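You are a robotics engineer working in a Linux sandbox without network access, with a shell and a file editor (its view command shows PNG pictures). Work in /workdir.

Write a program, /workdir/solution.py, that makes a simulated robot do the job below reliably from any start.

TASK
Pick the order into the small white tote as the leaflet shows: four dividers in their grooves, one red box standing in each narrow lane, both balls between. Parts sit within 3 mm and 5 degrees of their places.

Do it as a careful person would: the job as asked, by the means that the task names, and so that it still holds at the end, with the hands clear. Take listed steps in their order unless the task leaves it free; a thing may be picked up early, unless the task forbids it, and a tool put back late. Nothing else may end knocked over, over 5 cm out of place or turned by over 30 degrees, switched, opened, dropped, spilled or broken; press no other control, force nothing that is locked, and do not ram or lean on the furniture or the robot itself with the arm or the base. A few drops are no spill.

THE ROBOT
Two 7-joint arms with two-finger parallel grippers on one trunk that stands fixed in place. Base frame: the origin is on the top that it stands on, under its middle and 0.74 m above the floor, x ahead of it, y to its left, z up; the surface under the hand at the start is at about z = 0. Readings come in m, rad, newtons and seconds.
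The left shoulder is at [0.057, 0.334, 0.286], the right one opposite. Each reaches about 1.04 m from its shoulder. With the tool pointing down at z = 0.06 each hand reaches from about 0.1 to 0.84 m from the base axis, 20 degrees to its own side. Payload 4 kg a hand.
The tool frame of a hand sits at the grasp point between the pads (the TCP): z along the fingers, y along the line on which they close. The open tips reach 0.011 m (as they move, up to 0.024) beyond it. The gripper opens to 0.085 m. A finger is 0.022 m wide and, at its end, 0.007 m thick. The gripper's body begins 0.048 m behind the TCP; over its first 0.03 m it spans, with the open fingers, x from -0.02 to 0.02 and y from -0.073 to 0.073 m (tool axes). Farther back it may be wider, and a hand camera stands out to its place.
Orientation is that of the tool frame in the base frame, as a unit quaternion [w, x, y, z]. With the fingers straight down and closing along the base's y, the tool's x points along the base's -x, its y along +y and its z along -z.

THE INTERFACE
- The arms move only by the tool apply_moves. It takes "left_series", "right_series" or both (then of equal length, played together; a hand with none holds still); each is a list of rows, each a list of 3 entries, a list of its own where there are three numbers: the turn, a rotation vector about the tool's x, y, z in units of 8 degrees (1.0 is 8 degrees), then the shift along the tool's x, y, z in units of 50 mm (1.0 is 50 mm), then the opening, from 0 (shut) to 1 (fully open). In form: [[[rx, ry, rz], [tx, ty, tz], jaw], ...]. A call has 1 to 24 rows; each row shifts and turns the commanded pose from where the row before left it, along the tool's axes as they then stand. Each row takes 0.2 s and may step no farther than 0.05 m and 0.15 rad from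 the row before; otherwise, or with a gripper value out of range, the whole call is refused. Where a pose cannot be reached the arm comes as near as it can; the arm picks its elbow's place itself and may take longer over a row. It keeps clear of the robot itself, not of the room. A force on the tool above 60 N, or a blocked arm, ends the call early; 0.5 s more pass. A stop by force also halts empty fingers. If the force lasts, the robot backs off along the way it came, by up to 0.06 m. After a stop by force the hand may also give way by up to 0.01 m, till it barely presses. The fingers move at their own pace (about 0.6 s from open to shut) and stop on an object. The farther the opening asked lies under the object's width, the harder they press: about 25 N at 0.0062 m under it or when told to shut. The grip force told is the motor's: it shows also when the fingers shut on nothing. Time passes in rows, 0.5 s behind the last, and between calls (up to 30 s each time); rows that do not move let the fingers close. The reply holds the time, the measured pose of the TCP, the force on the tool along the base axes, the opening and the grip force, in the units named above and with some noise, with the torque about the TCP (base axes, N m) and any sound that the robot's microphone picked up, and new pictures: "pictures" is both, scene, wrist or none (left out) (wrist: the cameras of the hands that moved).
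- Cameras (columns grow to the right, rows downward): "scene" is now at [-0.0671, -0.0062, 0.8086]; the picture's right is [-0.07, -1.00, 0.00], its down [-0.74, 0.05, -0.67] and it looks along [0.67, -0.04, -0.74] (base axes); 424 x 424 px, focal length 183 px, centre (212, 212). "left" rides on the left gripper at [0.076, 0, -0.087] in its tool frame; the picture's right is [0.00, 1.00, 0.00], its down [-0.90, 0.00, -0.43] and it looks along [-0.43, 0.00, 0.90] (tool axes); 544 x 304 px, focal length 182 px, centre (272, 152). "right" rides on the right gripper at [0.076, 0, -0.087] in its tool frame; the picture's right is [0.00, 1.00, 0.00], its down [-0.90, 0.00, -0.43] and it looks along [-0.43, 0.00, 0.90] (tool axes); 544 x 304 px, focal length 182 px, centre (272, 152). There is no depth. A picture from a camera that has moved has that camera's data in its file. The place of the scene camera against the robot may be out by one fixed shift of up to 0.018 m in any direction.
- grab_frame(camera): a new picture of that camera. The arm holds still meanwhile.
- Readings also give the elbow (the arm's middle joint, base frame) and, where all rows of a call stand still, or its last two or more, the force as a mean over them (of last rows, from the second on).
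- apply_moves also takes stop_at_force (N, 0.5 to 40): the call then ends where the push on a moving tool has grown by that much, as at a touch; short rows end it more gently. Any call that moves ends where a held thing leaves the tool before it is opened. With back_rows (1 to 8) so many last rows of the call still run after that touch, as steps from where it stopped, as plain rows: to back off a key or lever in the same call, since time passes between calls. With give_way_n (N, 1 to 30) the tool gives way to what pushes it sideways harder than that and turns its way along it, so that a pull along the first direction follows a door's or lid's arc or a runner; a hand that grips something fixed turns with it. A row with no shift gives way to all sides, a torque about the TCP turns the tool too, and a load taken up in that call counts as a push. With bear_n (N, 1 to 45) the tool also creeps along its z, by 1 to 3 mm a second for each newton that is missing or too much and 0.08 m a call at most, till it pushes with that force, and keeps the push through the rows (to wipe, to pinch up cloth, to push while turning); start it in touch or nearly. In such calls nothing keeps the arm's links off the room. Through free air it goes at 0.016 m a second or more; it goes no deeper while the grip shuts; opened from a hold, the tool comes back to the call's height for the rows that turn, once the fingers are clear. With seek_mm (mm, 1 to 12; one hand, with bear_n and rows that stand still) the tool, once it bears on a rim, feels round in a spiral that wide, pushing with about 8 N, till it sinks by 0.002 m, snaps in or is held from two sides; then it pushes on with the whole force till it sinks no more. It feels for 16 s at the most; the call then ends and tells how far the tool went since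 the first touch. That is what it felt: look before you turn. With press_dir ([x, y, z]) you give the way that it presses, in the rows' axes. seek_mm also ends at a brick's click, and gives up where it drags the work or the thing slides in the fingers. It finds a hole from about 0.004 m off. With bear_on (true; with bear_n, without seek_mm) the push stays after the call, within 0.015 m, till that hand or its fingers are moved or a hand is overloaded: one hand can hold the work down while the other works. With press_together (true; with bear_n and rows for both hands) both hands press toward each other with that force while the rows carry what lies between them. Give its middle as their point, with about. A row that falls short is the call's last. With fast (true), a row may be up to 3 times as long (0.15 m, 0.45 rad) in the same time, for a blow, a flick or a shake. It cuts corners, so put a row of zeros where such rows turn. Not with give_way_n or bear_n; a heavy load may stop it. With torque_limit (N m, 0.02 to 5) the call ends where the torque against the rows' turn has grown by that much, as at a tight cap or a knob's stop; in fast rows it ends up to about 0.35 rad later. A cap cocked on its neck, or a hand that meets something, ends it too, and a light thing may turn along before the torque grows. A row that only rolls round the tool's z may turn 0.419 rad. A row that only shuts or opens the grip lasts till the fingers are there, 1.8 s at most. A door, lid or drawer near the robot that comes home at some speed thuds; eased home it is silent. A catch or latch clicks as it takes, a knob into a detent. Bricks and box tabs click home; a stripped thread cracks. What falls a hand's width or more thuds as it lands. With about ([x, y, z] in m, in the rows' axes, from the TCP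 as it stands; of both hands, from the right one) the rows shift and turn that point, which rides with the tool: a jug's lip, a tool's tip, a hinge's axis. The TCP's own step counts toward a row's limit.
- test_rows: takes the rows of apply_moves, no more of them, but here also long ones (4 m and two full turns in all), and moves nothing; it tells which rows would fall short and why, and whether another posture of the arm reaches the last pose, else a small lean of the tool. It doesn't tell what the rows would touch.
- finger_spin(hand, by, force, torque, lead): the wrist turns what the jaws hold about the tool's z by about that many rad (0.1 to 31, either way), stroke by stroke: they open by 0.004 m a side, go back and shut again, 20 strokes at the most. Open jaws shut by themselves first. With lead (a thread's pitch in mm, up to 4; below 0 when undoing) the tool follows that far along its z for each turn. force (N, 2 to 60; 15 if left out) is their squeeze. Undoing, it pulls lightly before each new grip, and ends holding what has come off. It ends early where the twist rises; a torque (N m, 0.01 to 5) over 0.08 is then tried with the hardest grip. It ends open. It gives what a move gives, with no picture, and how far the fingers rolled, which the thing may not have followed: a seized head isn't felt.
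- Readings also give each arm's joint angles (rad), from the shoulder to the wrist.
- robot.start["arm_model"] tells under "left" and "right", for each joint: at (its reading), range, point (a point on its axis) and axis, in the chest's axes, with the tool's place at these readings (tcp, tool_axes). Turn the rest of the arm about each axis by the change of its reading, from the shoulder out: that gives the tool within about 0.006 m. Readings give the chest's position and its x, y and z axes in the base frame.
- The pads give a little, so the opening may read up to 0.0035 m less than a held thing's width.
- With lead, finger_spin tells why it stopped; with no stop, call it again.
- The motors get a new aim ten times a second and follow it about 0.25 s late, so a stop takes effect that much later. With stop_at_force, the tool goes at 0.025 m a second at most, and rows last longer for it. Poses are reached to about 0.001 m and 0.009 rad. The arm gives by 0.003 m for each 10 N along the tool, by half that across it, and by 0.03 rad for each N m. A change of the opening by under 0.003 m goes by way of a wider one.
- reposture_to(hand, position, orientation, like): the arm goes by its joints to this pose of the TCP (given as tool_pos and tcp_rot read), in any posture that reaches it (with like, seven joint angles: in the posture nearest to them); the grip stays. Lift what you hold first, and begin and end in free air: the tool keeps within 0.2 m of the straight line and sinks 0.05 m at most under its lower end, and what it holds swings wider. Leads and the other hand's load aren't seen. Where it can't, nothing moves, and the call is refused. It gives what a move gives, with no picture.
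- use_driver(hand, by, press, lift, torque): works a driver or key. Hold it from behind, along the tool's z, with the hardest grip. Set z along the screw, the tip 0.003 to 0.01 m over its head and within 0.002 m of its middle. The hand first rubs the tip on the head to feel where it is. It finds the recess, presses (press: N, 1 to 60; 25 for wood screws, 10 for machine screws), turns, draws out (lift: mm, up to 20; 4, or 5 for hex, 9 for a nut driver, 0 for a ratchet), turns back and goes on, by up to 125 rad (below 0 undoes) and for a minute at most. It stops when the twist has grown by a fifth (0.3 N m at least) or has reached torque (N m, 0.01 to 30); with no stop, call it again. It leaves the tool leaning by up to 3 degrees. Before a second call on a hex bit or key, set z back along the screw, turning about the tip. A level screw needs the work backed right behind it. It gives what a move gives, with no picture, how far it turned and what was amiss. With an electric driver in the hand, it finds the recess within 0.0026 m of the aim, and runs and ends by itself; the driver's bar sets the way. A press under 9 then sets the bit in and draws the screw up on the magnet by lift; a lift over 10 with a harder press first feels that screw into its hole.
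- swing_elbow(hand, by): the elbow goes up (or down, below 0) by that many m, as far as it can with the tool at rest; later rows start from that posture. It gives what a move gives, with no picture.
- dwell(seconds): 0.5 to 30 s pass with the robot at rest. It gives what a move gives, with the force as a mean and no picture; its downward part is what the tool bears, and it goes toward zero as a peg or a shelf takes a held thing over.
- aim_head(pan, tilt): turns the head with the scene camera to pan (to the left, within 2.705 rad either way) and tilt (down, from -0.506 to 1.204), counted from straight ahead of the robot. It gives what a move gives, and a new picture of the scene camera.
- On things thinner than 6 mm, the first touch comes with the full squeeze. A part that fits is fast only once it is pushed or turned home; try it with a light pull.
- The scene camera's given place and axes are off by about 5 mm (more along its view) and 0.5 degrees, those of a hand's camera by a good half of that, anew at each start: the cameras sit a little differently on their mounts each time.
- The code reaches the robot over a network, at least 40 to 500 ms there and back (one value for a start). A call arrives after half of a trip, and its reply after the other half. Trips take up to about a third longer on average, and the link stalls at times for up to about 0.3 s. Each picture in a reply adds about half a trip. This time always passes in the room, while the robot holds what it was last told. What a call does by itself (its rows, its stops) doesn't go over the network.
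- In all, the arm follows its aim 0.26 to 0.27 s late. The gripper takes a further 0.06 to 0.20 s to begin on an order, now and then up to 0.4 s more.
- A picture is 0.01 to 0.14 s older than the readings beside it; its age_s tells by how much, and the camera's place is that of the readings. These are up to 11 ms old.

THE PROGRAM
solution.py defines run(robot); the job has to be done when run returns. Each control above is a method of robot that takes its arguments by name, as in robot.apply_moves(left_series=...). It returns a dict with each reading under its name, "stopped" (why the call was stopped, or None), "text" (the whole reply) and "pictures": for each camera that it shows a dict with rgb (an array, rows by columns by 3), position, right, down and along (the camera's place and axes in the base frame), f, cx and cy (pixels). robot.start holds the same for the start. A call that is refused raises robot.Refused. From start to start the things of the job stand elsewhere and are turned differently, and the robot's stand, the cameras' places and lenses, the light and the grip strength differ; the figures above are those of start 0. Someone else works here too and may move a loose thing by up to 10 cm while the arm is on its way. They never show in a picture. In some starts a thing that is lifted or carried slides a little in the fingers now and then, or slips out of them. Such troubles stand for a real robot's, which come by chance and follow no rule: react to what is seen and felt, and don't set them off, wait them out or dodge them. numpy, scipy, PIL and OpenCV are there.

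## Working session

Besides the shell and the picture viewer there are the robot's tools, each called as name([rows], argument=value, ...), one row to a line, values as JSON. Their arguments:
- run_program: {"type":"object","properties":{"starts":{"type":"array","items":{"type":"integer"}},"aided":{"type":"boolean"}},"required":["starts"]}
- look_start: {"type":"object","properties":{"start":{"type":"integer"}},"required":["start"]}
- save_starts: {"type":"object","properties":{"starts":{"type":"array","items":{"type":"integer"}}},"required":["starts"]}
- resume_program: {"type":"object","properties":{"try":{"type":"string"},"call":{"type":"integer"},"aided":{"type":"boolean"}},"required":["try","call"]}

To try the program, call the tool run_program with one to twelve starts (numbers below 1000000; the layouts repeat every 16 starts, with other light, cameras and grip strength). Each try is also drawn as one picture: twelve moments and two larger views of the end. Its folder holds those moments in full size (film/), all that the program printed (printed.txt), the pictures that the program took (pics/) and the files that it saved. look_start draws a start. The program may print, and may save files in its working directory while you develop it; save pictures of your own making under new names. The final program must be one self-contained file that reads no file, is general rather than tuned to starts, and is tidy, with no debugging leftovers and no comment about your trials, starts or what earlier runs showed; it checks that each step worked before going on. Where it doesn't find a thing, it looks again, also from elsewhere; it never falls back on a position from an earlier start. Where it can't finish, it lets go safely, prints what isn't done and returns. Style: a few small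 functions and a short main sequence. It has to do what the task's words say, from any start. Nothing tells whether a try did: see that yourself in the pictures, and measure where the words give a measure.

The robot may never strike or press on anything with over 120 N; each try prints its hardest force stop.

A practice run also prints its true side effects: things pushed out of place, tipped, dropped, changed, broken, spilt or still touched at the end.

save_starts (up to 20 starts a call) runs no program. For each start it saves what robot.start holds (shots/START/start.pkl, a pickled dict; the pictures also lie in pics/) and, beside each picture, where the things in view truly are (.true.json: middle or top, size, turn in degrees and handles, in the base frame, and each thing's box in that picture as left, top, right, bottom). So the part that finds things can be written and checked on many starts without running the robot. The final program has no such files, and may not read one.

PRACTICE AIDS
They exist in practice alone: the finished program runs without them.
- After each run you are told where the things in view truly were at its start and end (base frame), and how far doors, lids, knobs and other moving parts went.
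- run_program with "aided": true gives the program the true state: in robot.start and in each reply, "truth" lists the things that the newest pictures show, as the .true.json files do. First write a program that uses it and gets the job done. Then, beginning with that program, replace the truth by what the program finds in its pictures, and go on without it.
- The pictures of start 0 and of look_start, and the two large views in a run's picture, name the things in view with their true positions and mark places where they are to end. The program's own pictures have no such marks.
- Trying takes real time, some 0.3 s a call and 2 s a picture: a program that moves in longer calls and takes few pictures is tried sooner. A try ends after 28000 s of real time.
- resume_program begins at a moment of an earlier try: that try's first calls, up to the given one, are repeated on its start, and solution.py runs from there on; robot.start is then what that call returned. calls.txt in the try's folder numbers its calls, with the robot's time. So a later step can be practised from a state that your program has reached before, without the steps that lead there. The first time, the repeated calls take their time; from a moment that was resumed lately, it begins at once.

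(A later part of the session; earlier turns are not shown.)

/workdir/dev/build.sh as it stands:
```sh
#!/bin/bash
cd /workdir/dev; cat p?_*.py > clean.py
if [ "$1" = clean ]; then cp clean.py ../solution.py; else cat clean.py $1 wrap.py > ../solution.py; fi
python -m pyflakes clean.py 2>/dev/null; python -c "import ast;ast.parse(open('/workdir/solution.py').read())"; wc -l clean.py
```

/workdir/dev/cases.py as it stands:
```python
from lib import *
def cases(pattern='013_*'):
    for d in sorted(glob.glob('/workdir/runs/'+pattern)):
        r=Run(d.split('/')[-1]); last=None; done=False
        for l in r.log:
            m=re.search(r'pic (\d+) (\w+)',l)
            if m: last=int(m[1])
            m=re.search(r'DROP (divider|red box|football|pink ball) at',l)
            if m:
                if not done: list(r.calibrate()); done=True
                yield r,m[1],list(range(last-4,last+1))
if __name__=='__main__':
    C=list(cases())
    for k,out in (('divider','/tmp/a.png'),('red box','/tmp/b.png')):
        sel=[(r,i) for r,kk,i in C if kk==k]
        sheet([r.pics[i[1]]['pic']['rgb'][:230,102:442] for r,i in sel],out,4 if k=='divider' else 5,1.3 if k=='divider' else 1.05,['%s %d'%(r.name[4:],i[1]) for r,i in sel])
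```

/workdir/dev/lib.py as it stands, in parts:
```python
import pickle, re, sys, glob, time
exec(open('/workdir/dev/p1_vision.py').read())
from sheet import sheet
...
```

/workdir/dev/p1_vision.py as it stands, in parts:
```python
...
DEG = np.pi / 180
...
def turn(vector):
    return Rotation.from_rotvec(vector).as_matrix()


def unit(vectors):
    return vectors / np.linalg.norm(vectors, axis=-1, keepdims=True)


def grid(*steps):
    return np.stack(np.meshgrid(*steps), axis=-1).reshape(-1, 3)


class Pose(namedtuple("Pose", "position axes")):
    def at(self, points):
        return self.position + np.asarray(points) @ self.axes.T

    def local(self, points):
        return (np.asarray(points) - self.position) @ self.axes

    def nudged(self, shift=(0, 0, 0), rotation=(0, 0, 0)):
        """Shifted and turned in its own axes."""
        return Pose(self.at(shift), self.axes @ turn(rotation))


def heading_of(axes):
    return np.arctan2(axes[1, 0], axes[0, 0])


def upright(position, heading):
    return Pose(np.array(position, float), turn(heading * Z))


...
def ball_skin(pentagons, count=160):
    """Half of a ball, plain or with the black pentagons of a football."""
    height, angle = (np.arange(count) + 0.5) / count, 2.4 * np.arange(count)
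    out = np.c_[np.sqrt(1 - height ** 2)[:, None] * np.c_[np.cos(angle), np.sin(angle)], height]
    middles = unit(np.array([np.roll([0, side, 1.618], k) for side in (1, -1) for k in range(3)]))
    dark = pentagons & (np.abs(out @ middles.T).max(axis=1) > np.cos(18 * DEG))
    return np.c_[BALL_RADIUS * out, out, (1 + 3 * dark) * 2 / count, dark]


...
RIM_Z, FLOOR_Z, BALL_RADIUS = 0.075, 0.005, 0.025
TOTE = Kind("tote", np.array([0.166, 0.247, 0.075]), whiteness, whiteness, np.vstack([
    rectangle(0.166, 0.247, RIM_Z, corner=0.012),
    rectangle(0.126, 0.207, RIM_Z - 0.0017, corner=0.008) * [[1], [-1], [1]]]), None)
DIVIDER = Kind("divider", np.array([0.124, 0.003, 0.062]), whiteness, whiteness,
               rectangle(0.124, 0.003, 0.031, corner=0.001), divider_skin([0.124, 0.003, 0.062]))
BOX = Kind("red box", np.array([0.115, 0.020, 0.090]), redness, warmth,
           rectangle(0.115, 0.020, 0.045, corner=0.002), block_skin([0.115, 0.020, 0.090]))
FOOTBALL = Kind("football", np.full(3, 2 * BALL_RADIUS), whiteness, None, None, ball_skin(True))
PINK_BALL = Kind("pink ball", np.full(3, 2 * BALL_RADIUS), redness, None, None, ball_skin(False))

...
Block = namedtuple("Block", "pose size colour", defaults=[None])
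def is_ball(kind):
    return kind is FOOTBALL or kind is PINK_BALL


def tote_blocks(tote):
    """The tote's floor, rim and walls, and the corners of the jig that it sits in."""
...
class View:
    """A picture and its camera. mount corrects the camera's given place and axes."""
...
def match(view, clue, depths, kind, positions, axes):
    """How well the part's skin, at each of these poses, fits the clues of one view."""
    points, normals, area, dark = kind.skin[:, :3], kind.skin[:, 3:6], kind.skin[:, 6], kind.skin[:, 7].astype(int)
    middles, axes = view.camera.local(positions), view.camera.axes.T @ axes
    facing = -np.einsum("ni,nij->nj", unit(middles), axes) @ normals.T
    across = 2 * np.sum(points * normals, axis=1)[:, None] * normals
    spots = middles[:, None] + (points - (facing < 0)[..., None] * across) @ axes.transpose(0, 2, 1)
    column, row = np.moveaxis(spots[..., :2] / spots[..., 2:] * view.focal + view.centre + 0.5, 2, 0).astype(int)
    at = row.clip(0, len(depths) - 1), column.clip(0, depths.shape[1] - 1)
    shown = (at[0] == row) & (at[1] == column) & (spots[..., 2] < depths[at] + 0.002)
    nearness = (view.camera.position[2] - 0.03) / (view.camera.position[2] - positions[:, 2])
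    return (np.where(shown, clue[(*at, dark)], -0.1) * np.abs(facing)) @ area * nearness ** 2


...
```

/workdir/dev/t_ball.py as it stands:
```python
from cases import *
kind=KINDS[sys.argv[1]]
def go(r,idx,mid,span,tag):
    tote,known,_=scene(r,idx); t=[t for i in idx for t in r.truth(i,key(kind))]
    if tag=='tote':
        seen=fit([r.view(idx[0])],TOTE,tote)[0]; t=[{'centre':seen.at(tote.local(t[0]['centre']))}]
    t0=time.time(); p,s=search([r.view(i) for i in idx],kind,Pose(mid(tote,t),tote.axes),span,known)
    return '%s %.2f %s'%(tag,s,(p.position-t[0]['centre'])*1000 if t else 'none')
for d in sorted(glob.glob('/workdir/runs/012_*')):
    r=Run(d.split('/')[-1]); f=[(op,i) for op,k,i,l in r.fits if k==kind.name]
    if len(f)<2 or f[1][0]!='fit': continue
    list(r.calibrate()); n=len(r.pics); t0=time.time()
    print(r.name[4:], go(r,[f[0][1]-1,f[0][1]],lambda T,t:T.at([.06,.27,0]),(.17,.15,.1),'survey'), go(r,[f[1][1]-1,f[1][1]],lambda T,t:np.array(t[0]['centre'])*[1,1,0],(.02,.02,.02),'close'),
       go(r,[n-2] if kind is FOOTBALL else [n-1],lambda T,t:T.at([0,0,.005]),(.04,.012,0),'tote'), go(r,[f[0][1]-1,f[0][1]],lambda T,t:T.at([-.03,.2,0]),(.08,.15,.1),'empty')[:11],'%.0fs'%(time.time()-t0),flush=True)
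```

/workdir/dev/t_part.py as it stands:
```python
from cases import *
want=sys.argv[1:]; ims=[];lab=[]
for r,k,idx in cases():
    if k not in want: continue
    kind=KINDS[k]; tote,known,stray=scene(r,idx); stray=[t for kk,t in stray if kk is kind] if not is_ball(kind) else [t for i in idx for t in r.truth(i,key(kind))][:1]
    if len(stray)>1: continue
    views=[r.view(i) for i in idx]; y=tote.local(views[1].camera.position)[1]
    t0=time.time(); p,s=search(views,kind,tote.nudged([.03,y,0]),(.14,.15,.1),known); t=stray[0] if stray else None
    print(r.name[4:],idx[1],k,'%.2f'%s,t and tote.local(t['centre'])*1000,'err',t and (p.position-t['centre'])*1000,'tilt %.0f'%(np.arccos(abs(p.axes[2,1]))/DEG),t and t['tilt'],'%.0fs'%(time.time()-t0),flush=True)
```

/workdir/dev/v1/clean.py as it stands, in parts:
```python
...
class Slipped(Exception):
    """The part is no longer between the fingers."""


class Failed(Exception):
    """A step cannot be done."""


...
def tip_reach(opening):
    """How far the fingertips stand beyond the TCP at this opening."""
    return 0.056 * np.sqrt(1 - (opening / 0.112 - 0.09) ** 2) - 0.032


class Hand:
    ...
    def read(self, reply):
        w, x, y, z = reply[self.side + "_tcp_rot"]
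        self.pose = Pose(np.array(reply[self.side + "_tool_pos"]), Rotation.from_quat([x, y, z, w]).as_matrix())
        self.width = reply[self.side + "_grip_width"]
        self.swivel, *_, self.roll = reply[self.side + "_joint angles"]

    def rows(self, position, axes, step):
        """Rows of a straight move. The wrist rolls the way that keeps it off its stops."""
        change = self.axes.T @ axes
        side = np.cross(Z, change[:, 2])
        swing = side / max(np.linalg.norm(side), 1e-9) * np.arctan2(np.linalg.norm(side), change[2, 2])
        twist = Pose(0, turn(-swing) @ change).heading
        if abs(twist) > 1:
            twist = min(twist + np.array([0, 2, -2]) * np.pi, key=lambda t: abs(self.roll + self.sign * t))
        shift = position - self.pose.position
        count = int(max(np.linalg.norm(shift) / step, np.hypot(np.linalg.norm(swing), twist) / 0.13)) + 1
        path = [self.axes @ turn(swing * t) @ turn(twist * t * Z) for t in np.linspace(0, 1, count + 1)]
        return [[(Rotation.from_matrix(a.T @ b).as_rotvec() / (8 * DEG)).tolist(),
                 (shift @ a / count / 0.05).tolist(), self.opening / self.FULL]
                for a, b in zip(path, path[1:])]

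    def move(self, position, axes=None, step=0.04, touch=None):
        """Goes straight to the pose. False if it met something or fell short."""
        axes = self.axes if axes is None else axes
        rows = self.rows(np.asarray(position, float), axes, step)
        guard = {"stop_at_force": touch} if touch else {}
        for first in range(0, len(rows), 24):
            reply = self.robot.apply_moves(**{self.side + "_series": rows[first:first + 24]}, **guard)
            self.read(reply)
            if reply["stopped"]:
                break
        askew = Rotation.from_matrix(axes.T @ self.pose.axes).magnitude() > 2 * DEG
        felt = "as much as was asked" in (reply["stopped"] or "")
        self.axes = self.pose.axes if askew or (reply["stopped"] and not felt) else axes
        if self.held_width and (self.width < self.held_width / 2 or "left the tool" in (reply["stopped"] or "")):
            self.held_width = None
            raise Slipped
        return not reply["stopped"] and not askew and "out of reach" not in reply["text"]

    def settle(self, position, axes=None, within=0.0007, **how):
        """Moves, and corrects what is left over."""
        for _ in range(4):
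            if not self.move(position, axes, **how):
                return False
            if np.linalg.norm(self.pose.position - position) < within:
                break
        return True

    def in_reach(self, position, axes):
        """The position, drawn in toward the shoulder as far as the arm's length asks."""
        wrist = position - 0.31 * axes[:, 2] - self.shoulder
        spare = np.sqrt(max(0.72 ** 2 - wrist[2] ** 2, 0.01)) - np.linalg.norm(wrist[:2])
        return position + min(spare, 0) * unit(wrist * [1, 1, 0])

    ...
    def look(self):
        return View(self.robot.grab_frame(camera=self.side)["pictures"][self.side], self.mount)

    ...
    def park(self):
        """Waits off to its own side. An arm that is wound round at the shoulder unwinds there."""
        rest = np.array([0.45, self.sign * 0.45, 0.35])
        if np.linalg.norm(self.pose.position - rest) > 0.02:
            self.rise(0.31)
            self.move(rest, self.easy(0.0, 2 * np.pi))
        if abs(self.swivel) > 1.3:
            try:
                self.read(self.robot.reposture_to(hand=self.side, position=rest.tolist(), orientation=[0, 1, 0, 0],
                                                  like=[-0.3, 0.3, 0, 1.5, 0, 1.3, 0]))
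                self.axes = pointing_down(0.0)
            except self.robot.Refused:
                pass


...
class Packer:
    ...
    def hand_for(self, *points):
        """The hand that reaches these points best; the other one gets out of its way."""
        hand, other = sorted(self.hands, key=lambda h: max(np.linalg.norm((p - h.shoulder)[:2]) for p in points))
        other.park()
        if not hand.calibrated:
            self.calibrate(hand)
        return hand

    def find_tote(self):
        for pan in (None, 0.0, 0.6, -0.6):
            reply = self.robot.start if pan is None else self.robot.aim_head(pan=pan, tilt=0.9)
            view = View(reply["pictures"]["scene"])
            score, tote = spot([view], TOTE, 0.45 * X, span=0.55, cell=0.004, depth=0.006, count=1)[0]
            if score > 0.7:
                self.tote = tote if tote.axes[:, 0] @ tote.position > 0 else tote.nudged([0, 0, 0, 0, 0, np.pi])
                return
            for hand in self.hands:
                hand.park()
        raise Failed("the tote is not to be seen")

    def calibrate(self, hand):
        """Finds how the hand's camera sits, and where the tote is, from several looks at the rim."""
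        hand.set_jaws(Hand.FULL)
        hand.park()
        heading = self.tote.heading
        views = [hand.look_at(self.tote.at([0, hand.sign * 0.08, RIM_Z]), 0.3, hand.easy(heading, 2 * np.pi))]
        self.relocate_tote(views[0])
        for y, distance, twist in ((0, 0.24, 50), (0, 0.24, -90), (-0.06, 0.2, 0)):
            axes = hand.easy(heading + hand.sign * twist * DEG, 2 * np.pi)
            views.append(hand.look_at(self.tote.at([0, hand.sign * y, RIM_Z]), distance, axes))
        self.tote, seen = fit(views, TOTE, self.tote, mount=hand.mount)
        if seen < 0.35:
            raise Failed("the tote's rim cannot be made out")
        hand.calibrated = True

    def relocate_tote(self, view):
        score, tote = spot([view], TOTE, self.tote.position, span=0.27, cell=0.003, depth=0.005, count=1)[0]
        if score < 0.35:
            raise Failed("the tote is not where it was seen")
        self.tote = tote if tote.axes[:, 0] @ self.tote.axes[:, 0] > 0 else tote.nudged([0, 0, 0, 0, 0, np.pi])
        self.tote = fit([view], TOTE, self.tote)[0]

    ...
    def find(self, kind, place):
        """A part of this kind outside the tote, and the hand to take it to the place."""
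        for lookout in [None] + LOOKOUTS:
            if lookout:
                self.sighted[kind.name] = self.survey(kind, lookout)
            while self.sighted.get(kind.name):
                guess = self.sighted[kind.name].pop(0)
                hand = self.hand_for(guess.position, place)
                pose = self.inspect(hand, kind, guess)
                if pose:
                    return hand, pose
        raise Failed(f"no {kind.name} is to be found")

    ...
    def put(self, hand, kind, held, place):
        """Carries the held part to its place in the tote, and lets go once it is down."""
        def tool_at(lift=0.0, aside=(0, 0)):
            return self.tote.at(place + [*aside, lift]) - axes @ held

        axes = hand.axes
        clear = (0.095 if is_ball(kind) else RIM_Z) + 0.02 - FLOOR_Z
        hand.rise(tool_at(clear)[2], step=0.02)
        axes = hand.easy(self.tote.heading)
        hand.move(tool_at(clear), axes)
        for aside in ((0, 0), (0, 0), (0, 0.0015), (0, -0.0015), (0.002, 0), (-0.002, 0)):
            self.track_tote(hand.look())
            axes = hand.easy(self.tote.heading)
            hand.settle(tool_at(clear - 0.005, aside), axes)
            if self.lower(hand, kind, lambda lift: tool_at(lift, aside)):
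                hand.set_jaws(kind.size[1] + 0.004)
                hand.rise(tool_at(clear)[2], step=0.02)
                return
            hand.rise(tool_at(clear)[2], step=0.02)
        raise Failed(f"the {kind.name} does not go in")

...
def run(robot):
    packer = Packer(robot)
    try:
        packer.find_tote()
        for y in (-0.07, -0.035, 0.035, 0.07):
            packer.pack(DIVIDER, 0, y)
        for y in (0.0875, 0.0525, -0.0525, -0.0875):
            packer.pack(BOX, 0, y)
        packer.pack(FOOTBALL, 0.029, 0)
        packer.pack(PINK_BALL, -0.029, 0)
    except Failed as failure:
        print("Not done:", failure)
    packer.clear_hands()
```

```bash
cd /workdir
cd dev; python - <<'E'
s=open('p1_vision.py').read()
s=s.replace("""    points, normals, area, dark = kind.skin[:, :3], kind.skin[:, 3:6], kind.skin[:, 6], kind.skin[:, 7].astype(int)
    middles, axes = view.camera.local(positions), view.camera.axes.T @ axes
""","""    points, normals, area, dark = np.split(np.float32(kind.skin), [3, 6, 7], axis=1)
    middles, axes = np.float32(view.camera.local(positions)), np.float32(view.camera.axes.T @ axes)
""")
s=s.replace("""    column, row = np.moveaxis(spots[..., :2] / spots[..., 2:] * view.focal + view.centre + 0.5, 2, 0).astype(int)
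""","""    column, row = (np.int32(spots[..., k] / spots[..., 2] * view.focal + (view.centre[k] + 0.5)) for k in (0, 1))
""")
s=s.replace("clue[(*at, dark)], -0.1) * np.abs(facing)) @ area * nearness ** 2","clue[(*at, np.int32(dark.T))], -0.1) * np.abs(facing)) @ area[:, 0] * nearness ** 2")
s=s.replace("""    def nudged(self,""","""    def seen_from(self, frame):
        return Pose(frame.local(self.position), frame.axes.T @ self.axes)

    def carrying(self, held):
        return Pose(self.at(held.position), self.axes @ held.axes)

    def nudged(self,""")
open('p1_vision.py','w').write(s)
E
cat > p2_hand.py <<'E'


# ---------------------------------------------------------------- grasps

# tips is the tool's pose at the fingertips; part is where the part is once the fingers have shut on it.
Grasp = namedtuple("Grasp", "tips opening width part")

DOWN = np.diag([1.0, -1.0, -1.0])
GRIP_DEPTH = {"divider": 0.031, "red box": 0.019}


def pointing_down(heading):
    return turn(heading * Z) @ DOWN


def tip_reach(opening):
    """How far the fingertips stand beyond the TCP at this opening."""
    return 0.056 * np.sqrt(1 - (opening / 0.112 - 0.09) ** 2) - 0.032


def pinch(kind, pose, depth, along=0.0, slant=0.0, skew=0.0):
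    """A grasp across the part's thickness, at its top edge.

    slant leans the tool along that edge; skew leans it out of the part's plane, and the part then turns to it.
    """
    thickness, overlap = kind.size[1], depth / np.cos(slant)
    tips = Pose(pose.at([along, 0, kind.size[2] / 2 - depth]), pose.axes @ turn(slant * Y) @ DOWN)
    pivot = tips.nudged(-overlap / 2 * Z)
    skewed = pivot.nudged(rotation=skew * X)
    tips = skewed.nudged((overlap * np.cos(skew) - thickness * abs(np.sin(skew))) / 2 * Z)
    opening = thickness * np.cos(skew) + overlap * abs(np.sin(skew)) + 0.02
    return Grasp(tips, opening, thickness, skewed.carrying(pose.seen_from(pivot)))


def pinches(kind, pose):
    """Ways to pinch a fallen part, each with how awkward it is."""
    end = kind.size[0] / 2
    tops = [pose] if kind is DIVIDER else [pose, pose.nudged(rotation=np.pi * Y)]
    for top, depth, skew, side in product(tops, (0.03, 0.022, 0.014), np.arange(-40, 41, 10) * DEG, (1, -1)):
        spots = [(0, 0), (0.03, 0)] + [(end - 0.012, 0), (end - 0.003, 0), (end - depth, 45 * DEG)] * (kind is BOX)
        for along, slant in spots:
            grasp = pinch(kind, top, depth, side * along, side * slant, skew)
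            yield 1.5 * skew ** 2 + slant / 2 + 6 * along + 0.02 / depth, grasp


def spans(pose):
    """Ways to grip a lying divider by its two long edges, near one end."""
    if abs(pose.axes[2, 1]) > np.cos(40 * DEG) and abs(pose.axes[2, 2]) < np.sin(25 * DEG):
        axes = pointing_down(np.arctan2(pose.axes[0, 2], -pose.axes[1, 2]))
        for along, opening in product((0.048, -0.048, 0.036, -0.036), (0.076, 0.069)):
            middle = pose.at(along * X)
            lowest = max(middle[2] - 0.031 * abs(pose.axes[2, 2]) - 0.004, 0.001)
            grasp = Grasp(Pose(np.r_[middle[:2], lowest], axes), opening, DIVIDER.size[2], pose)
            yield 6 - 30 * abs(along) - 40 * opening - 5 * lowest, grasp


def ball_grasps(pose, heading):
    """Ways to grip a ball, best of all from straight above and at this heading."""
    for twist, lean, depth in product(np.arange(0, 180, 30) * DEG, np.array([0, 15, -15, 30, -30]) * DEG, (0.012, 0.005)):
        tips = Pose(pose.position, pointing_down(heading + twist) @ turn(lean * Y)).nudged(depth * Z)
        yield 0.1 * np.sin(twist) + 0.005 / depth, Grasp(tips, 2 * BALL_RADIUS + 0.018, 2 * BALL_RADIUS, pose)


def top_points(blocks):
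    """Points all over the tops of the blocks."""
    return np.vstack([pose.at(grid(*(np.linspace(-0.5, 0.5, 2 + int(s / 0.005)) for s in size[:2]), 0.5) * size)
                      for pose, size, _ in blocks])


def is_clear(grasp, points):
    """Whether the open hand can come in along its fingers without meeting any of the points."""
    x, y, z = grasp.tips.local(points).T
    behind, beside = -z, np.abs(y) - grasp.opening / 2
    fingers = (behind > 0) & (np.abs(x) < 0.012) & (beside < np.minimum(0.007 + 0.3 * behind, 0.013))
    links = (behind > 0.04) & (np.abs(x) < 0.022) & (beside < np.minimum(behind - 0.025, 0.032))
    body = (behind > 0.1) & (np.abs(x) < 0.1) & (np.abs(y) < 0.05)
    return not np.any(fingers | links | body)


# ---------------------------------------------------------------- the hands

class Slipped(Exception):
    """The part is no longer between the fingers."""


class Failed(Exception):
    """A step cannot be done."""


class Hand:
    FULL = 0.085
    CAMERA = np.array([0.076, 0.0, -0.087])
    WRIST, ARM = 0.31, 0.72

    def __init__(self, robot, side):
        self.robot, self.side = robot, side
        self.sign = 1 if side == "left" else -1
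        self.shoulder = np.array([0.057, self.sign * 0.334, 0.286])
        self.mount, self.calibrated = np.zeros(6), False
        self.opening, self.held_width = self.FULL, None
        self.read(robot.start)
        self.axes = self.pose.axes

    def read(self, reply):
        w, x, y, z = reply[self.side + "_tcp_rot"]
        self.pose = Pose(np.array(reply[self.side + "_tool_pos"]), Rotation.from_quat([x, y, z, w]).as_matrix())
        self.width = reply[self.side + "_grip_width"]
        self.swivel, *_, self.roll = reply[self.side + "_joint angles"]

    def rows(self, position, axes, step):
        """Rows of a straight move. The wrist rolls the way that keeps it off its stops."""
        change = self.axes.T @ axes
        side = np.cross(Z, change[:, 2])
        swing = side / max(np.linalg.norm(side), 1e-9) * np.arctan2(np.linalg.norm(side), change[2, 2])
        twist = heading_of(turn(-swing) @ change)
        if abs(twist) > 1:
            twist = min(twist + np.array([0, 2, -2]) * np.pi, key=lambda t: abs(self.roll + self.sign * t))
        shift = position - self.pose.position
        count = int(max(np.linalg.norm(shift) / step, np.hypot(np.linalg.norm(swing), twist) / 0.13)) + 1
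        path = [self.axes @ turn(swing * t) @ turn(twist * t * Z) for t in np.linspace(0, 1, count + 1)]
        return [[(Rotation.from_matrix(a.T @ b).as_rotvec() / (8 * DEG)).tolist(),
                 (shift @ a / count / 0.05).tolist(), self.opening / self.FULL]
                for a, b in zip(path, path[1:])]

    def move(self, position, axes=None, step=0.04, **feel):
        """Goes straight to the pose. False if it met something or fell short."""
        axes = self.axes if axes is None else axes
        rows = self.rows(np.asarray(position, float), axes, step)
        for first in range(0, len(rows), 24):
            reply = self.robot.apply_moves(**{self.side + "_series": rows[first:first + 24]}, **feel)
            self.read(reply)
            if reply["stopped"]:
                break
        askew = Rotation.from_matrix(axes.T @ self.pose.axes).magnitude() > 2 * DEG
        felt = "as much as was asked" in (reply["stopped"] or "")
        self.axes = self.pose.axes if askew or (reply["stopped"] and not felt) else axes
        if self.held_width and self.width < max(self.held_width / 2, self.held_width - 0.009):
            self.held_width = None
            raise Slipped
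        return not reply["stopped"] and not askew and "out of reach" not in reply["text"]

    def settle(self, position, axes=None, within=0.0007, **how):
        """Moves, and corrects what is left over."""
        for _ in range(4):
            if not self.move(position, axes, **how):
                return False
            if np.linalg.norm(self.pose.position - position) < within:
                break
        return True

    def stretch(self, position, axes):
        """From the shoulder to the wrist, with the tool at this pose."""
        return position - self.WRIST * axes[:, 2] - self.shoulder

    def in_reach(self, position, axes):
        """The position, drawn in toward the shoulder as far as the arm's length asks."""
        wrist = self.stretch(position, axes)
        spare = np.sqrt(max(self.ARM ** 2 - wrist[2] ** 2, 0.01)) - np.linalg.norm(wrist[:2])
        return position + min(spare, 0) * unit(wrist * [1, 1, 0])

    def easy(self, axes):
        """These axes or the same rolled by half a turn, whichever the wrist takes better."""
        neutral = heading_of(self.axes) + self.sign * self.roll
        return axes if np.cos(heading_of(axes) - neutral) > 0 else axes * [-1, -1, 1]

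    def rise(self, height, **how):
        if self.pose.position[2] < height:
            self.move(self.in_reach(np.r_[self.pose.position[:2], height], self.axes), **how)

    def back_off(self, distance):
        self.move(self.pose.at(-distance * Z), step=0.02)

    def go_over(self, position, axes, height=0.15):
        """Goes to the pose, and keeps at this height until it is above it."""
        self.rise(height - 0.005)
        if position[2] < height:
            self.move(self.in_reach(np.r_[position[:2], height], axes), axes)
        return self.settle(position, axes, within=0.001)

    def set_jaws(self, opening):
        self.opening, self.held_width = min(opening, self.FULL), None
        self.move(self.pose.position)

    def take(self, grasp, run_in=0.045):
        """Comes in along the fingers and grips: the part's pose in the tool's axes, or None."""
        axes, inward = self.easy(grasp.tips.axes), grasp.tips.axes[:, 2]
        position = grasp.tips.position - tip_reach(grasp.width) * inward
        self.set_jaws(grasp.opening)
        if self.go_over(position - run_in * inward, axes):
            if not self.settle(position, step=0.01, stop_at_force=4):
                self.back_off(tip_reach(grasp.width) - tip_reach(grasp.opening))
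            if (position - self.pose.position) @ inward < 0.008:
                self.set_jaws(max(0.0, grasp.width - 0.012))
                if max(grasp.width / 2, grasp.width - 0.005) < self.width < grasp.opening - 0.003:
                    self.held_width = grasp.width
                    return grasp.part.seen_from(Pose(self.pose.position, axes))
                self.set_jaws(grasp.opening)
            self.back_off(run_in)
        return None

    def drag(self, points, heading, force):
        """Presses with shut fingertips on what lies under the first point, and moves them through the others."""
        self.set_jaws(0)
        start = points[0] + tip_reach(0) * Z
        self.go_over(start + 0.012 * Z, self.easy(pointing_down(heading)))
        if not self.move(start - 0.01 * Z, step=0.005, stop_at_force=force):
            for point in points[1:]:
                self.move(np.r_[point[:2], self.pose.position[2]], step=0.005, bear_n=force)
        self.rise(0.15, step=0.02)

    def look(self):
        return View(self.robot.grab_frame(camera=self.side)["pictures"][self.side], self.mount)

    def look_at(self, point, distance, axes):
        """Takes a picture from this far off the point, which shows clear of the fingers."""
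        position = self.in_reach(point + axes @ (distance * np.array([0.15, 0, -1]) - self.CAMERA), axes)
        self.rise(max(position[2] - 0.05, min(position[2], 0.15) - 0.01))
        self.move(position, axes)
        self.read(self.robot.dwell(seconds=0.5))
        return self.look()

    def park(self):
        """Waits off to its own side. An arm that is wound round at the shoulder unwinds there."""
        rest = np.array([0.45, self.sign * 0.45, 0.35])
        if np.linalg.norm(self.pose.position - rest) > 0.02:
            self.rise(0.31)
            self.move(rest, DOWN)
        if abs(self.swivel) > 1.3:
            try:
                self.read(self.robot.reposture_to(hand=self.side, position=rest.tolist(), orientation=[0, 1, 0, 0],
                                                  like=[-0.3, 0.3, 0, 1.5, 0, 1.3, 0]))
                self.axes = DOWN
            except self.robot.Refused:
                pass
E
cat > p3_job.py <<'E'


# ---------------------------------------------------------------- keeping track of the station

# Where to look for parts, in the tote's axes: beside it first, and then all round.
LOOKOUTS = [(0.03, 0.27), (0.03, -0.27), (0.14, 0.0), (0.03, 0.47), (0.03, -0.47), (0.16, 0.27), (0.16, -0.27),
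            (-0.08, 0.25), (-0.08, -0.25), (-0.1, 0.0)]
SURE = {"divider": 0.6, "red box": 0.25, "football": 0.17, "pink ball": 0.4}


def stands(pose):
    return np.allclose(pose.axes[:, 2], Z)


class Station:
    """The hands, and what their cameras have shown."""

    def __init__(self, robot):
        self.robot = robot
        self.hands = [Hand(robot, "left"), Hand(robot, "right")]
        self.tote, self.packed, self.racks = None, {}, []
        self.standing = {DIVIDER.name: [], BOX.name: []}

    @property
    def heading(self):
        return heading_of(self.tote.axes)

    def in_tote(self, point):
        return bool(np.all(np.abs(self.tote.local(point)[:2]) < TOTE.size[:2] / 2))

    def blocks(self):
        parts = [(kind, self.tote.nudged(place)) for place, kind in self.packed.items() if not is_ball(kind)]
        parts += [(kind, pose) for kind in (DIVIDER, BOX) for pose in self.standing[kind.name]]
        return tote_blocks(self.tote) + [Block(pose, kind.size, kind.colour) for kind, pose in parts]

    def other(self, hand):
        return self.hands[hand is self.hands[0]]

    def ready(self, hand):
        self.other(hand).park()
        if not hand.calibrated:
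            self.calibrate(hand)
        return hand

    def hand_for(self, *points):
        """The hand that reaches these points best; the other one gets out of its way."""
        return self.ready(min(self.hands, key=lambda hand: max(np.linalg.norm((p - hand.shoulder)[:2]) for p in points)))

    def find_tote(self):
        for pan in (None, 0.0, 0.6, -0.6):
            reply = self.robot.start if pan is None else self.robot.aim_head(pan=pan, tilt=0.9)
            view = View(reply["pictures"]["scene"])
            score, tote = spot([view], TOTE, 0.45 * X, span=0.55, cell=0.004, depth=0.006, count=1)[0]
            if score > 0.7:
                self.tote = tote if tote.axes[:, 0] @ tote.position > 0 else tote.nudged(rotation=np.pi * Z)
                return
            for hand in self.hands:
                hand.park()
        raise Failed("the tote is not to be seen")

    def calibrate(self, hand):
        """Finds how the hand's camera sits, and where the tote is, from several looks at the rim."""
        hand.set_jaws(Hand.FULL)
        hand.park()
        views = [hand.look_at(self.tote.at([0, hand.sign * 0.08, RIM_Z]), 0.3, pointing_down(self.heading))]
        self.relocate_tote(views[0])
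        for y, distance, twist in ((0, 0.24, 50), (0, 0.24, -90), (-0.06, 0.2, 0)):
            axes = pointing_down(self.heading + hand.sign * twist * DEG)
            views.append(hand.look_at(self.tote.at([0, hand.sign * y, RIM_Z]), distance, axes))
        self.tote, seen = fit(views, TOTE, self.tote, mount=hand.mount)
        if seen < 0.35:
            raise Failed("the tote's rim cannot be made out")
        hand.calibrated = True

    def relocate_tote(self, view):
        score, tote = spot([view], TOTE, self.tote.position, span=0.27, cell=0.003, depth=0.005, count=1)[0]
        if score < 0.35:
            raise Failed("the tote is not where it was seen")
        tote = tote if tote.axes[:, 0] @ self.tote.axes[:, 0] > 0 else tote.nudged(rotation=np.pi * Z)
        self.tote = fit([view], TOTE, tote)[0]

    def track_tote(self, view):
        tote, seen = fit([view], TOTE, self.tote)
        if seen > 0.2:
            self.tote = tote
        else:
            self.relocate_tote(view)

    def look_round(self, hand, point, distance, offsets):
        hand.set_jaws(Hand.FULL)
        axes = hand.easy(pointing_down(self.heading))
        return [hand.look_at(point + self.tote.axes @ [x, y, 0], distance, axes) for x, y in offsets]

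    def survey(self, kind, lookout):
        """Notes the parts of this kind that stand round the lookout, nearest to the tote first, and their rack."""
        middle = self.tote.at([*lookout, FLOOR_Z + kind.size[2] / 2])
        views = self.look_round(self.hand_for(middle), middle, 0.33, [(0, -0.07), (0, 0.07)])
        poses = [pose for score, pose in spot(views, kind, middle, span=0.24)
                 if score > (0.78 if kind is DIVIDER else 0.62) and not self.in_tote(pose.position)]
        self.standing[kind.name] = sorted(poses, key=lambda pose: np.linalg.norm(pose.position - self.tote.position))
        if kind not in self.packed.values() and len(poses) > 1:
            size = np.array([0.08, 0.03, 0.018] if kind is DIVIDER else [0.09, 0.034, 0.024])
            self.racks += [Block(Pose(np.r_[pose.position[:2], size[2] / 2], pose.axes), size) for pose in poses]

    def inspect(self, hand, kind, guess):
        """A standing part's exact pose from close by, or None if it is not there."""
        axes = hand.easy(guess.axes @ DOWN)
        view = hand.look_at(guess.at(kind.size[2] / 2 * Z) + 0.027 * axes[:, 0], 0.2, axes)
        if self.in_tote(guess.position):
            self.track_tote(view)
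        pose, seen = fit([view], kind, guess)
        return pose if seen > 0.45 else None

    def seek(self, kind, ground, room):
        """A part that lies anyhow on this ground: sought from afar and then made sure of from close by."""
        hand = self.hand_for(ground.position)
        views = self.look_round(hand, ground.at(0.04 * Z), 0.29, [(-0.03, -0.1), (0.08, 0), (-0.03, 0.1)])
        pose, score = search(views, kind, ground, room, self.blocks())
        if score > SURE[kind.name] / 2:
            middle = np.r_[pose.position[:2], max(pose.position[2], 0.04)]
            views = self.look_round(hand, middle, 0.21, [(-0.02, 0.07), (0.05, 0), (-0.02, -0.07)])
            ground = Pose(np.r_[middle[:2], 0], ground.axes)
            pose, score = search(views, kind, ground, (0.035, 0.035, room[2]), self.blocks())
        if score < SURE[kind.name]:
            return None
        if kind is BOX and pose.axes[2, 2] < 0:
            pose = pose.nudged(rotation=np.pi * X)
        if not is_ball(kind) and pose.axes[2, 2] > np.cos(6 * DEG):
            return self.inspect(hand, kind, upright(pose.position, heading_of(pose.axes))) or pose
        return pose

    def find(self, kind, place):
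        """The next part of this kind outside the tote. Those that stand come before those that have fallen."""
        for lookout in [] if is_ball(kind) else [None] + LOOKOUTS[:2]:
            if lookout:
                self.survey(kind, lookout)
            while self.standing[kind.name]:
                guess = self.standing[kind.name].pop(0)
                pose = self.inspect(self.hand_for(guess.position, self.tote.at(place)), kind, guess)
                if pose:
                    return pose
        for lookout in self.lately + LOOKOUTS:
            pose = self.seek(kind, self.tote.nudged([*lookout, 0]), (0.14, 0.15, 0.03))
            if pose:
                return pose
        raise Failed(f"no {kind.name} is to be found")

    def find_in_tote(self, kind, place):
        """The part at or near its place, or else anywhere in the tote where none is known to be."""
        hand = self.hand_for(self.tote.at(place))
        if is_ball(kind):
            views = self.look_round(hand, self.tote.at([place[0] / 2, 0, RIM_Z]), 0.17, [(0.02, -0.01), (-0.02, 0.01)])
            self.track_tote(views[-1])
            pose, score = search(views, kind, self.tote.nudged(FLOOR_Z * Z), (0.04, 0.01, 0), self.blocks())
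            pose = pose if score > SURE[kind.name] else None
        else:
            pose = self.inspect(hand, kind, self.tote.nudged(place))
        return pose or self.seek(kind, self.tote, (0.08, 0.12, 0.095))


# ---------------------------------------------------------------- packing

class Packer(Station):
    BENCH = 0.17
    lately = []

    def choose(self, hand, choices):
        """One of the least awkward grasps that are within reach and clear of what is known, or None."""
        random = np.random.default_rng()
        choices = sorted(choices, key=lambda choice: choice[0] - np.cos(0) + choice[1].tips.axes[2, 2] * 2 + 0.05 * random.random())
        for _, grasp in choices:
            table = Block(upright(grasp.part.position * [1, 1, 0], 0), np.array([0.3, 0.3, 0]))
            wrist = hand.stretch(*grasp.tips)
            if (grasp.tips.axes[2, 2] < -np.cos(56 * DEG) and np.linalg.norm(wrist) < hand.ARM - 0.01
                    and self.tote.local(hand.shoulder + wrist)[0] > -0.17
                    and is_clear(grasp, top_points(self.blocks() + self.racks + [table]))):
                return grasp
        return None

    def put(self, hand, kind, held, place):
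        """Carries the held part to its place in the tote, and lets go once it is down."""
        def tool_at(lift, aside=(0, 0)):
            return self.tote.at(np.add(place, [*aside, lift])) - axes @ held.position * [1, 1, 1]

        held = Pose(held.position * [1, 0, 1], held.axes)
        axes, clear = pointing_down(self.heading), 0.09 if kind is DIVIDER else 0.112
        hand.rise(tool_at(clear)[2], step=0.02)
        axes = hand.easy(axes)
        hand.move(tool_at(clear), axes)
        for aside in ((0, 0), (0, 0), (0, 0.0015), (0, -0.0015), (0.002, 0), (-0.002, 0)):
            self.track_tote(hand.look())
            axes = hand.easy(pointing_down(self.heading))
            hand.settle(tool_at(clear - 0.005, aside), axes)
            if self.lower(hand, kind, lambda lift: tool_at(lift, aside)):
                hand.set_jaws(kind.size[1] + 0.004)
                hand.rise(tool_at(clear)[2], step=0.02)
                return
            hand.rise(tool_at(clear)[2], step=0.02)
        self.set_down(hand, kind, held)
        raise Failed(f"the {kind.name} does not go in")

    def lower(self, hand, kind, tool_at):
        """Lowers the held part by feel, and tells whether it got down."""
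        if is_ball(kind):
            lift = 0.069 + tip_reach(kind.size[1]) - tool_at(0)[2]
            return hand.settle(tool_at(lift), step=0.01, stop_at_force=4)
        if hand.settle(tool_at(0.072 if kind is DIVIDER else 0.012), step=0.005, stop_at_force=4):
            hand.move(tool_at(-0.012), step=0.005, stop_at_force=4)
        return hand.pose.position[2] < tool_at(0.025)[2]

    def set_down(self, hand, kind, held):
        """Stands the held part on the free table beyond the tote, and tells where."""
        middle = self.tote.at([self.BENCH, 0, kind.size[2] / 2])
        turns = [self.tote.axes @ turn(k * np.pi * Z) @ held.axes.T for k in (0, 1)]
        axes = hand.easy(pointing_down(self.heading)) if is_ball(kind) else min(
            turns, key=lambda a: np.linalg.norm(hand.stretch(middle, a)) + 0.05 * (hand.easy(a) is not a))
        position = middle - axes @ held.position
        hand.go_over(position + 0.04 * Z, axes, height=0.24)
        hand.move(position - 0.025 * Z, step=0.005, stop_at_force=3)
        middle = hand.pose.at(held.position * [1, 0, 1])
        hand.set_jaws(kind.size[1] + 0.03)
        hand.back_off(0.06)
        return upright([*middle[:2], kind.size[2] / 2], self.heading)

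    def hand_over(self, giver, held):
        """The other hand takes the divider by its top edge: that hand, and the divider's pose in it."""
        taker, lean = self.other(giver), 40 * DEG
        upward = np.array([0, taker.sign * np.sin(lean), np.cos(lean)])
        inward = np.array([0, taker.sign * np.cos(lean), -np.sin(lean)])
        across = np.sign(held.axes[1, 2]) * upward
        axes = np.c_[np.cross(across, inward), across, inward]
        giver.rise(0.2, step=0.02)
        giver.move(self.tote.at([0.13, 0, 0.2]) * [1, 0.3, 1] - axes @ held.position, axes)
        pose = giver.pose.carrying(held)
        taker.set_jaws(Hand.FULL)
        pose = self.inspect(taker, DIVIDER, pose) or pose
        along = -0.01 * np.sign(pose.local(giver.pose.position)[0])
        taken = taker.take(pinch(DIVIDER, Pose(pose.position - 0.001 * inward, pose.axes), 0.028, along))
        if taken is None:
            taker.park()
            giver.go_over(self.tote.at([self.BENCH, 0, 0.03]), giver.easy(pointing_down(self.heading + np.pi / 2)), 0.2)
        giver.set_jaws(Hand.FULL)
        giver.back_off(0.08)
        giver.park()
        return taker, taken

    def drag_clear(self, hand, pose):
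        """Slides a lying divider to where there is room for the fingers."""
        x, y, z = self.tote.local(pose.at(0.042 * np.sign(pose.axes[:, 0] @ self.tote.axes[:, 0]) * X))
        if self.in_tote(pose.position):
            x, y, z = self.tote.local(pose.position)
            path = [(x, y), (x, y - np.sign(y) * 0.03)]
        elif abs(y) < 0.2:
            side = np.sign(y)
            path = [(x, side * max(abs(y), 0.148)), (max(x, 0.03), side * 0.157), (0.056, side * 0.149), (0.19, side * 0.149)]
        else:
            path = [(x, y), (x + 0.03, y + np.sign(y) * 0.03)]
        hand.drag([self.tote.at([*point, z]) for point in path], self.heading + np.pi / 2, force=4)
        self.lately = [path[-1]]

    def roll(self, hand, pose, place):
        """Rolls a ball along its lane under the fingertips, which go twice as far as it does."""
        way = self.tote.at(place) - pose.position
        strokes = int(np.linalg.norm(way) / 0.014) + 1
        for stroke in range(strokes):
            top = pose.position + BALL_RADIUS * Z + way * (stroke - 0.5) / strokes
            hand.drag([top, top + 2 * way / strokes], self.heading, force=2)

    def fetch_fallen(self, hand, kind, pose):
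        """Gets a fallen part in hand, ready to go in: hand and pose in it. Else it makes that easier next time."""
        grasp = self.choose(hand, [*pinches(kind, pose), *(spans(pose) if kind is DIVIDER else [])])
        if grasp is None and kind is BOX:
            raise Failed("a fallen red box cannot be reached")
        if grasp is None:
            return hand, self.drag_clear(hand, pose)
        if grasp.width > kind.size[1]:
            self.ready(self.other(hand))
        held = self.ready(hand).take(grasp)
        if held is None:
            return hand, None
        hand.back_off(0.03)
        if kind is BOX:
            self.standing[kind.name].insert(0, self.set_down(hand, kind, held))
            return hand, None
        return self.hand_over(hand, held) if grasp.width > kind.size[1] else (hand, held)

    def advance(self, kind, pose, place):
        """Does the next thing that brings the part toward its place. True if it may be there now."""
        hand = self.hand_for(pose.position, self.tote.at(place))
        self.lately = [tuple(self.tote.local(pose.position)[:2])] if not is_ball(kind) else []
        try:
            if is_ball(kind) and self.in_tote(pose.position) and pose.position[2] < 0.04 and abs(self.tote.local(pose.position)[1]) < 0.02:
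                self.roll(hand, pose, place)
                return True
            if is_ball(kind):
                grasp = self.choose(hand, ball_grasps(pose, self.heading))
                if grasp is None:
                    raise Failed(f"the {kind.name} cannot be reached")
                held = hand.take(grasp)
            elif stands(pose):
                grasp = pinch(kind, pose, GRIP_DEPTH[kind.name])
                held = hand.take(grasp._replace(opening=kind.size[1] + 0.006) if self.in_tote(pose.position) else grasp)
            else:
                hand, held = self.fetch_fallen(hand, kind, pose)
            if held:
                self.put(hand, kind, held, place)
            return bool(held) or self.in_tote(pose.position)
        except Slipped:
            for hand in self.hands:
                hand.rise(0.2)
            if not is_ball(kind):
                self.standing[kind.name] = []
            return True

    def sits(self, kind, pose, place):
        off = pose.seen_from(self.tote.nudged(place))
        square = is_ball(kind) or (stands(pose) and abs(off.axes[1, 0]) < np.sin(3 * DEG))
        return square and np.linalg.norm(off.position[:2]) < 0.0022 and abs(off.position[2]) < 0.006

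    def pack(self, kind, x, y, there=False):
        """Works on one part until it is seen to sit at its place. there tells that it should do so already."""
        place = (x, y, FLOOR_Z + kind.size[2] / 2)
        self.packed.pop(place, None)
        for _ in range(8):
            pose = there and self.find_in_tote(kind, place)
            if pose and self.sits(kind, pose, place):
                self.packed[place] = kind
                return
            there = self.advance(kind, pose or self.find(kind, place), place)
        raise Failed(f"the {kind.name} does not come to sit at its place")


ORDER = ([(DIVIDER, 0, y) for y in (0.07, -0.07, 0.035, -0.035)]
         + [(BOX, 0, y) for y in (0.0875, 0.0525, -0.0525, -0.0875)]
         + [(FOOTBALL, 0.029, 0), (PINK_BALL, -0.029, 0)])


def run(robot):
    packer = Packer(robot)
    try:
        packer.find_tote()
        for part in ORDER:
            packer.pack(*part)
        for part in ORDER[4:]:
            packer.pack(*part, there=True)
    except Failed as failure:
        print("Not done:", failure)
    for hand in packer.hands:
        hand.park()
E
sed -i 's/if kind not in self.packed.values() and len(poses) > 1:/if not any(done is kind for done in self.packed.values()) and len(poses) > 1:/' p3_job.py
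cat > wrap.py <<'E'


# ======== development logging only ========
import pickle as _pk, functools as _ft, traceback as _tb, time as _tm
np.set_printoptions(suppress=True, precision=1, linewidth=200)
_log = open("log.txt", "w"); _S = {"truth": {}, "t": 0, "pics": [], "elbow": 1, "force": 0, "ev": [], "calls": 0}
def _say(*a, out=False):
    print("%6.1f" % _S["t"], *a, file=_log, flush=True)
    if out: print("%6.1f" % _S["t"], *a)
class _Spy:
    def __init__(s, r): s.r = r; s.start = r.start; s.Refused = r.Refused; s.note(r.start, "start")
    def note(s, rep, name):
        _S["t"] = rep.get("time_s", _S["t"]); _S["calls"] += name != "start"
        if rep.get("truth") is not None: _S["truth"] = rep["truth"]
        for side in ("left", "right"):
            if side + "_elbow" in rep: _S["elbow"] = min(_S["elbow"], rep[side + "_elbow"][2])
        if "left_tool_pos" in rep: _S["state"] = {k: v for k, v in rep.items() if k not in ("pictures", "truth", "text")}
        extra = [l for l in (rep.get("text") or "").split("\n") if l and not l.startswith(("left_", "right_", "time_s", "chest", "head", "left joints", "right joints"))]
        if name != "grab_frame" and name != "start" and extra:
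            e = " | ".join(extra); _say("   TEXT", e[:260] if "as much as was asked" not in e else "touch")
            for k in ("left the tool", "out of reach", "blocked", "itself", "60 N"):
                if k in e: _S["ev"].append(k.split()[-1])
        if name in ("grab_frame", "aim_head"):
            for cam, p in rep["pictures"].items():
                _S["pics"].append({"cam": cam, "pic": p, "truth": rep.get("truth"), "t": _S["t"], "state": _S.get("state")})
            _say("   pic", len(_S["pics"]) - 1, cam)
    def __getattr__(s, name):
        def call(**k):
            rep = getattr(s.r, name)(**k)
            if name != "test_rows": s.note(rep, name)
            return rep
        return call
def _near(kind, pose):
    key = {"pink ball": "toy ball"}.get(kind.name, kind.name)
    c = [t for t in _S["truth"] if key in t["name"]]
    if not c: return ""
    t = min(c, key=lambda t: np.linalg.norm((pose.position - t["centre"])[:2]))
    return "err %s yaw %.1f tilt %s" % ((pose.position - t["centre"] + (0.038 * Z if kind is TOTE else 0)) * 1000, (heading_of(pose.axes) / DEG - t["yaw"] + 45) % 90 - 45, t["tilt"])
def _loc(p): return _S["packer"].tote.local(p) * 1000 if _S["packer"].tote else p * 1000
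_fit, _spot, _move, _search = fit, spot, Hand.move, search
def fit(views, kind, pose, **k):
    r = _fit(views, kind, pose, **k)
    _say("fit", kind.name, r[0].position * 1000, "%.2f" % (heading_of(r[0].axes) / DEG), "seen %.2f" % r[1], "moved", (r[0].position - pose.position) * 1000, _near(kind, r[0]), *([k["mount"] * 1000] if k.get("mount") is not None else []))
    return r
def spot(views, kind, middle, **k):
    t0 = _tm.process_time(); r = _spot(views, kind, middle, **k)
    _say("spot", kind.name, "%.1fs" % (_tm.process_time() - t0), [(round(s, 2), *np.round(p.position[:2] * 1000).astype(int).tolist(), round(heading_of(p.axes) / DEG)) for s, p in r])
    return r
def search(views, kind, ground, room, known):
    t0 = _tm.process_time(); p, s = _search(views, kind, ground, room, known)
    _S["pics"][-1]["search"] = (len(views), kind.name, tuple(ground), room, [(tuple(b[0]), b[1], b[2] and b[2].__name__) for b in known], tuple(p), s)
    _say("search", kind.name, "%.2f" % s, "at", _loc(p.position), "up", (_S["packer"].tote.axes.T @ p.axes[:, 2]).round(2).tolist() if not is_ball(kind) else "", _near(kind, p), "room", room, "%.0fs" % (_tm.process_time() - t0))
    return p, s
def _lmove(s, position, axes=None, **k):
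    try: return _move(s, position, axes, **k)
    finally:
        st = _S["state"]; _say("  ", "#%d" % _S["calls"], s.side[0], _loc(np.array(position)), "err", (s.pose.position - position) * 1000, "w %.1f" % (s.width * 1000), "j7 %.2f" % s.roll, "F", np.array(st[s.side + "_force"]), k.get("stop_at_force") or "", "bear" * ("bear_n" in k))
Hand.move = _lmove
def _trace(cls, name, show=None):
    f = getattr(cls, name)
    def g(s, *a, **k):
        _say(">", name, "#%d" % _S["calls"], *[x.name if isinstance(x, Kind) else x.side if isinstance(x, Hand) else x for x in a if isinstance(x, (Kind, Hand, float))])
        if show: _S["ev"].append(show)
        try: r = f(s, *a, **k)
        except Slipped:
            if name in ("put", "hand_over", "set_down"): _S["ev"].append("SLIP(%s)" % name); _say("SLIP")
            raise
        if name == "take" and r is None: _S["ev"].append("miss")
        if name == "sits" and not r: _S["ev"].append("off%s" % np.round(a[1].seen_from(s.tote.nudged(a[2])).position * 1000).astype(int).tolist())
        if name == "choose": _say("   grasp", r and (_loc(r.tips.position), (s.tote.axes.T @ r.tips.axes[:, 2]).round(2).tolist(), round(r.opening, 3), r.width, "part at", r.part.local(r.tips.position) * 1000))
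        if name == "pack": _S["ev"].append(a[0].name[0].upper())
        return r
    setattr(cls, name, g)
for _n, _w in (("pack", None), ("put", None), ("sits", None), ("choose", None), ("set_down", "bench"), ("hand_over", "over"), ("drag_clear", "drag"), ("roll", "roll"), ("fetch_fallen", "fallen")): _trace(Packer, _n, _w)
_trace(Hand, "take")
def _state(tag):
    tr = _S["truth"]; T = [t for t in tr if "tote" in t["name"]]
    if not T or _S.get("packer") is None or _S["packer"].tote is None: return
    tote = upright(np.array(T[0]["centre"]) * [1, 1, 0], _S["packer"].heading); o = []
    for t in tr:
        if "tote" in t["name"] or "leaf" in t["name"]: continue
        q = tote.local(t["centre"]); kind = [k for k in (DIVIDER, BOX, FOOTBALL) if k.name in t["name"]] or [PINK_BALL]
        e = min((q - [x, y, FLOOR_Z + k.size[2] / 2] for k, x, y in ORDER if k is kind[0]), key=np.linalg.norm) * 1000
        o.append(kind[0].name[0] + ("%.0f" % np.linalg.norm(e) if np.linalg.norm(e) < 2.4 else str(np.round(e).astype(int).tolist())))
    _say(tag, *o, out=True)
_init = Packer.__init__
def _linit(s, robot): _S["packer"] = s; _init(s, robot)
Packer.__init__ = _linit
_run = run
def run(robot):
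    try: _run(_Spy(robot))
    except Exception: print(_tb.format_exc()[-700:])
    _say("EV", *_S["ev"], "elbow %.2f" % _S["elbow"], out=True)
    try:
        p = _S["packer"]; h = p.hand_for(p.tote.position)
        h.look_at(p.tote.position, 0.4, h.easy(pointing_down(p.heading))); _state("END"); h.park()
    except Exception: print(_tb.format_exc()[-300:])
    _pk.dump(_S["pics"], open("pics.pkl", "wb"))
E
./build.sh
```

```text
905 clean.py
```

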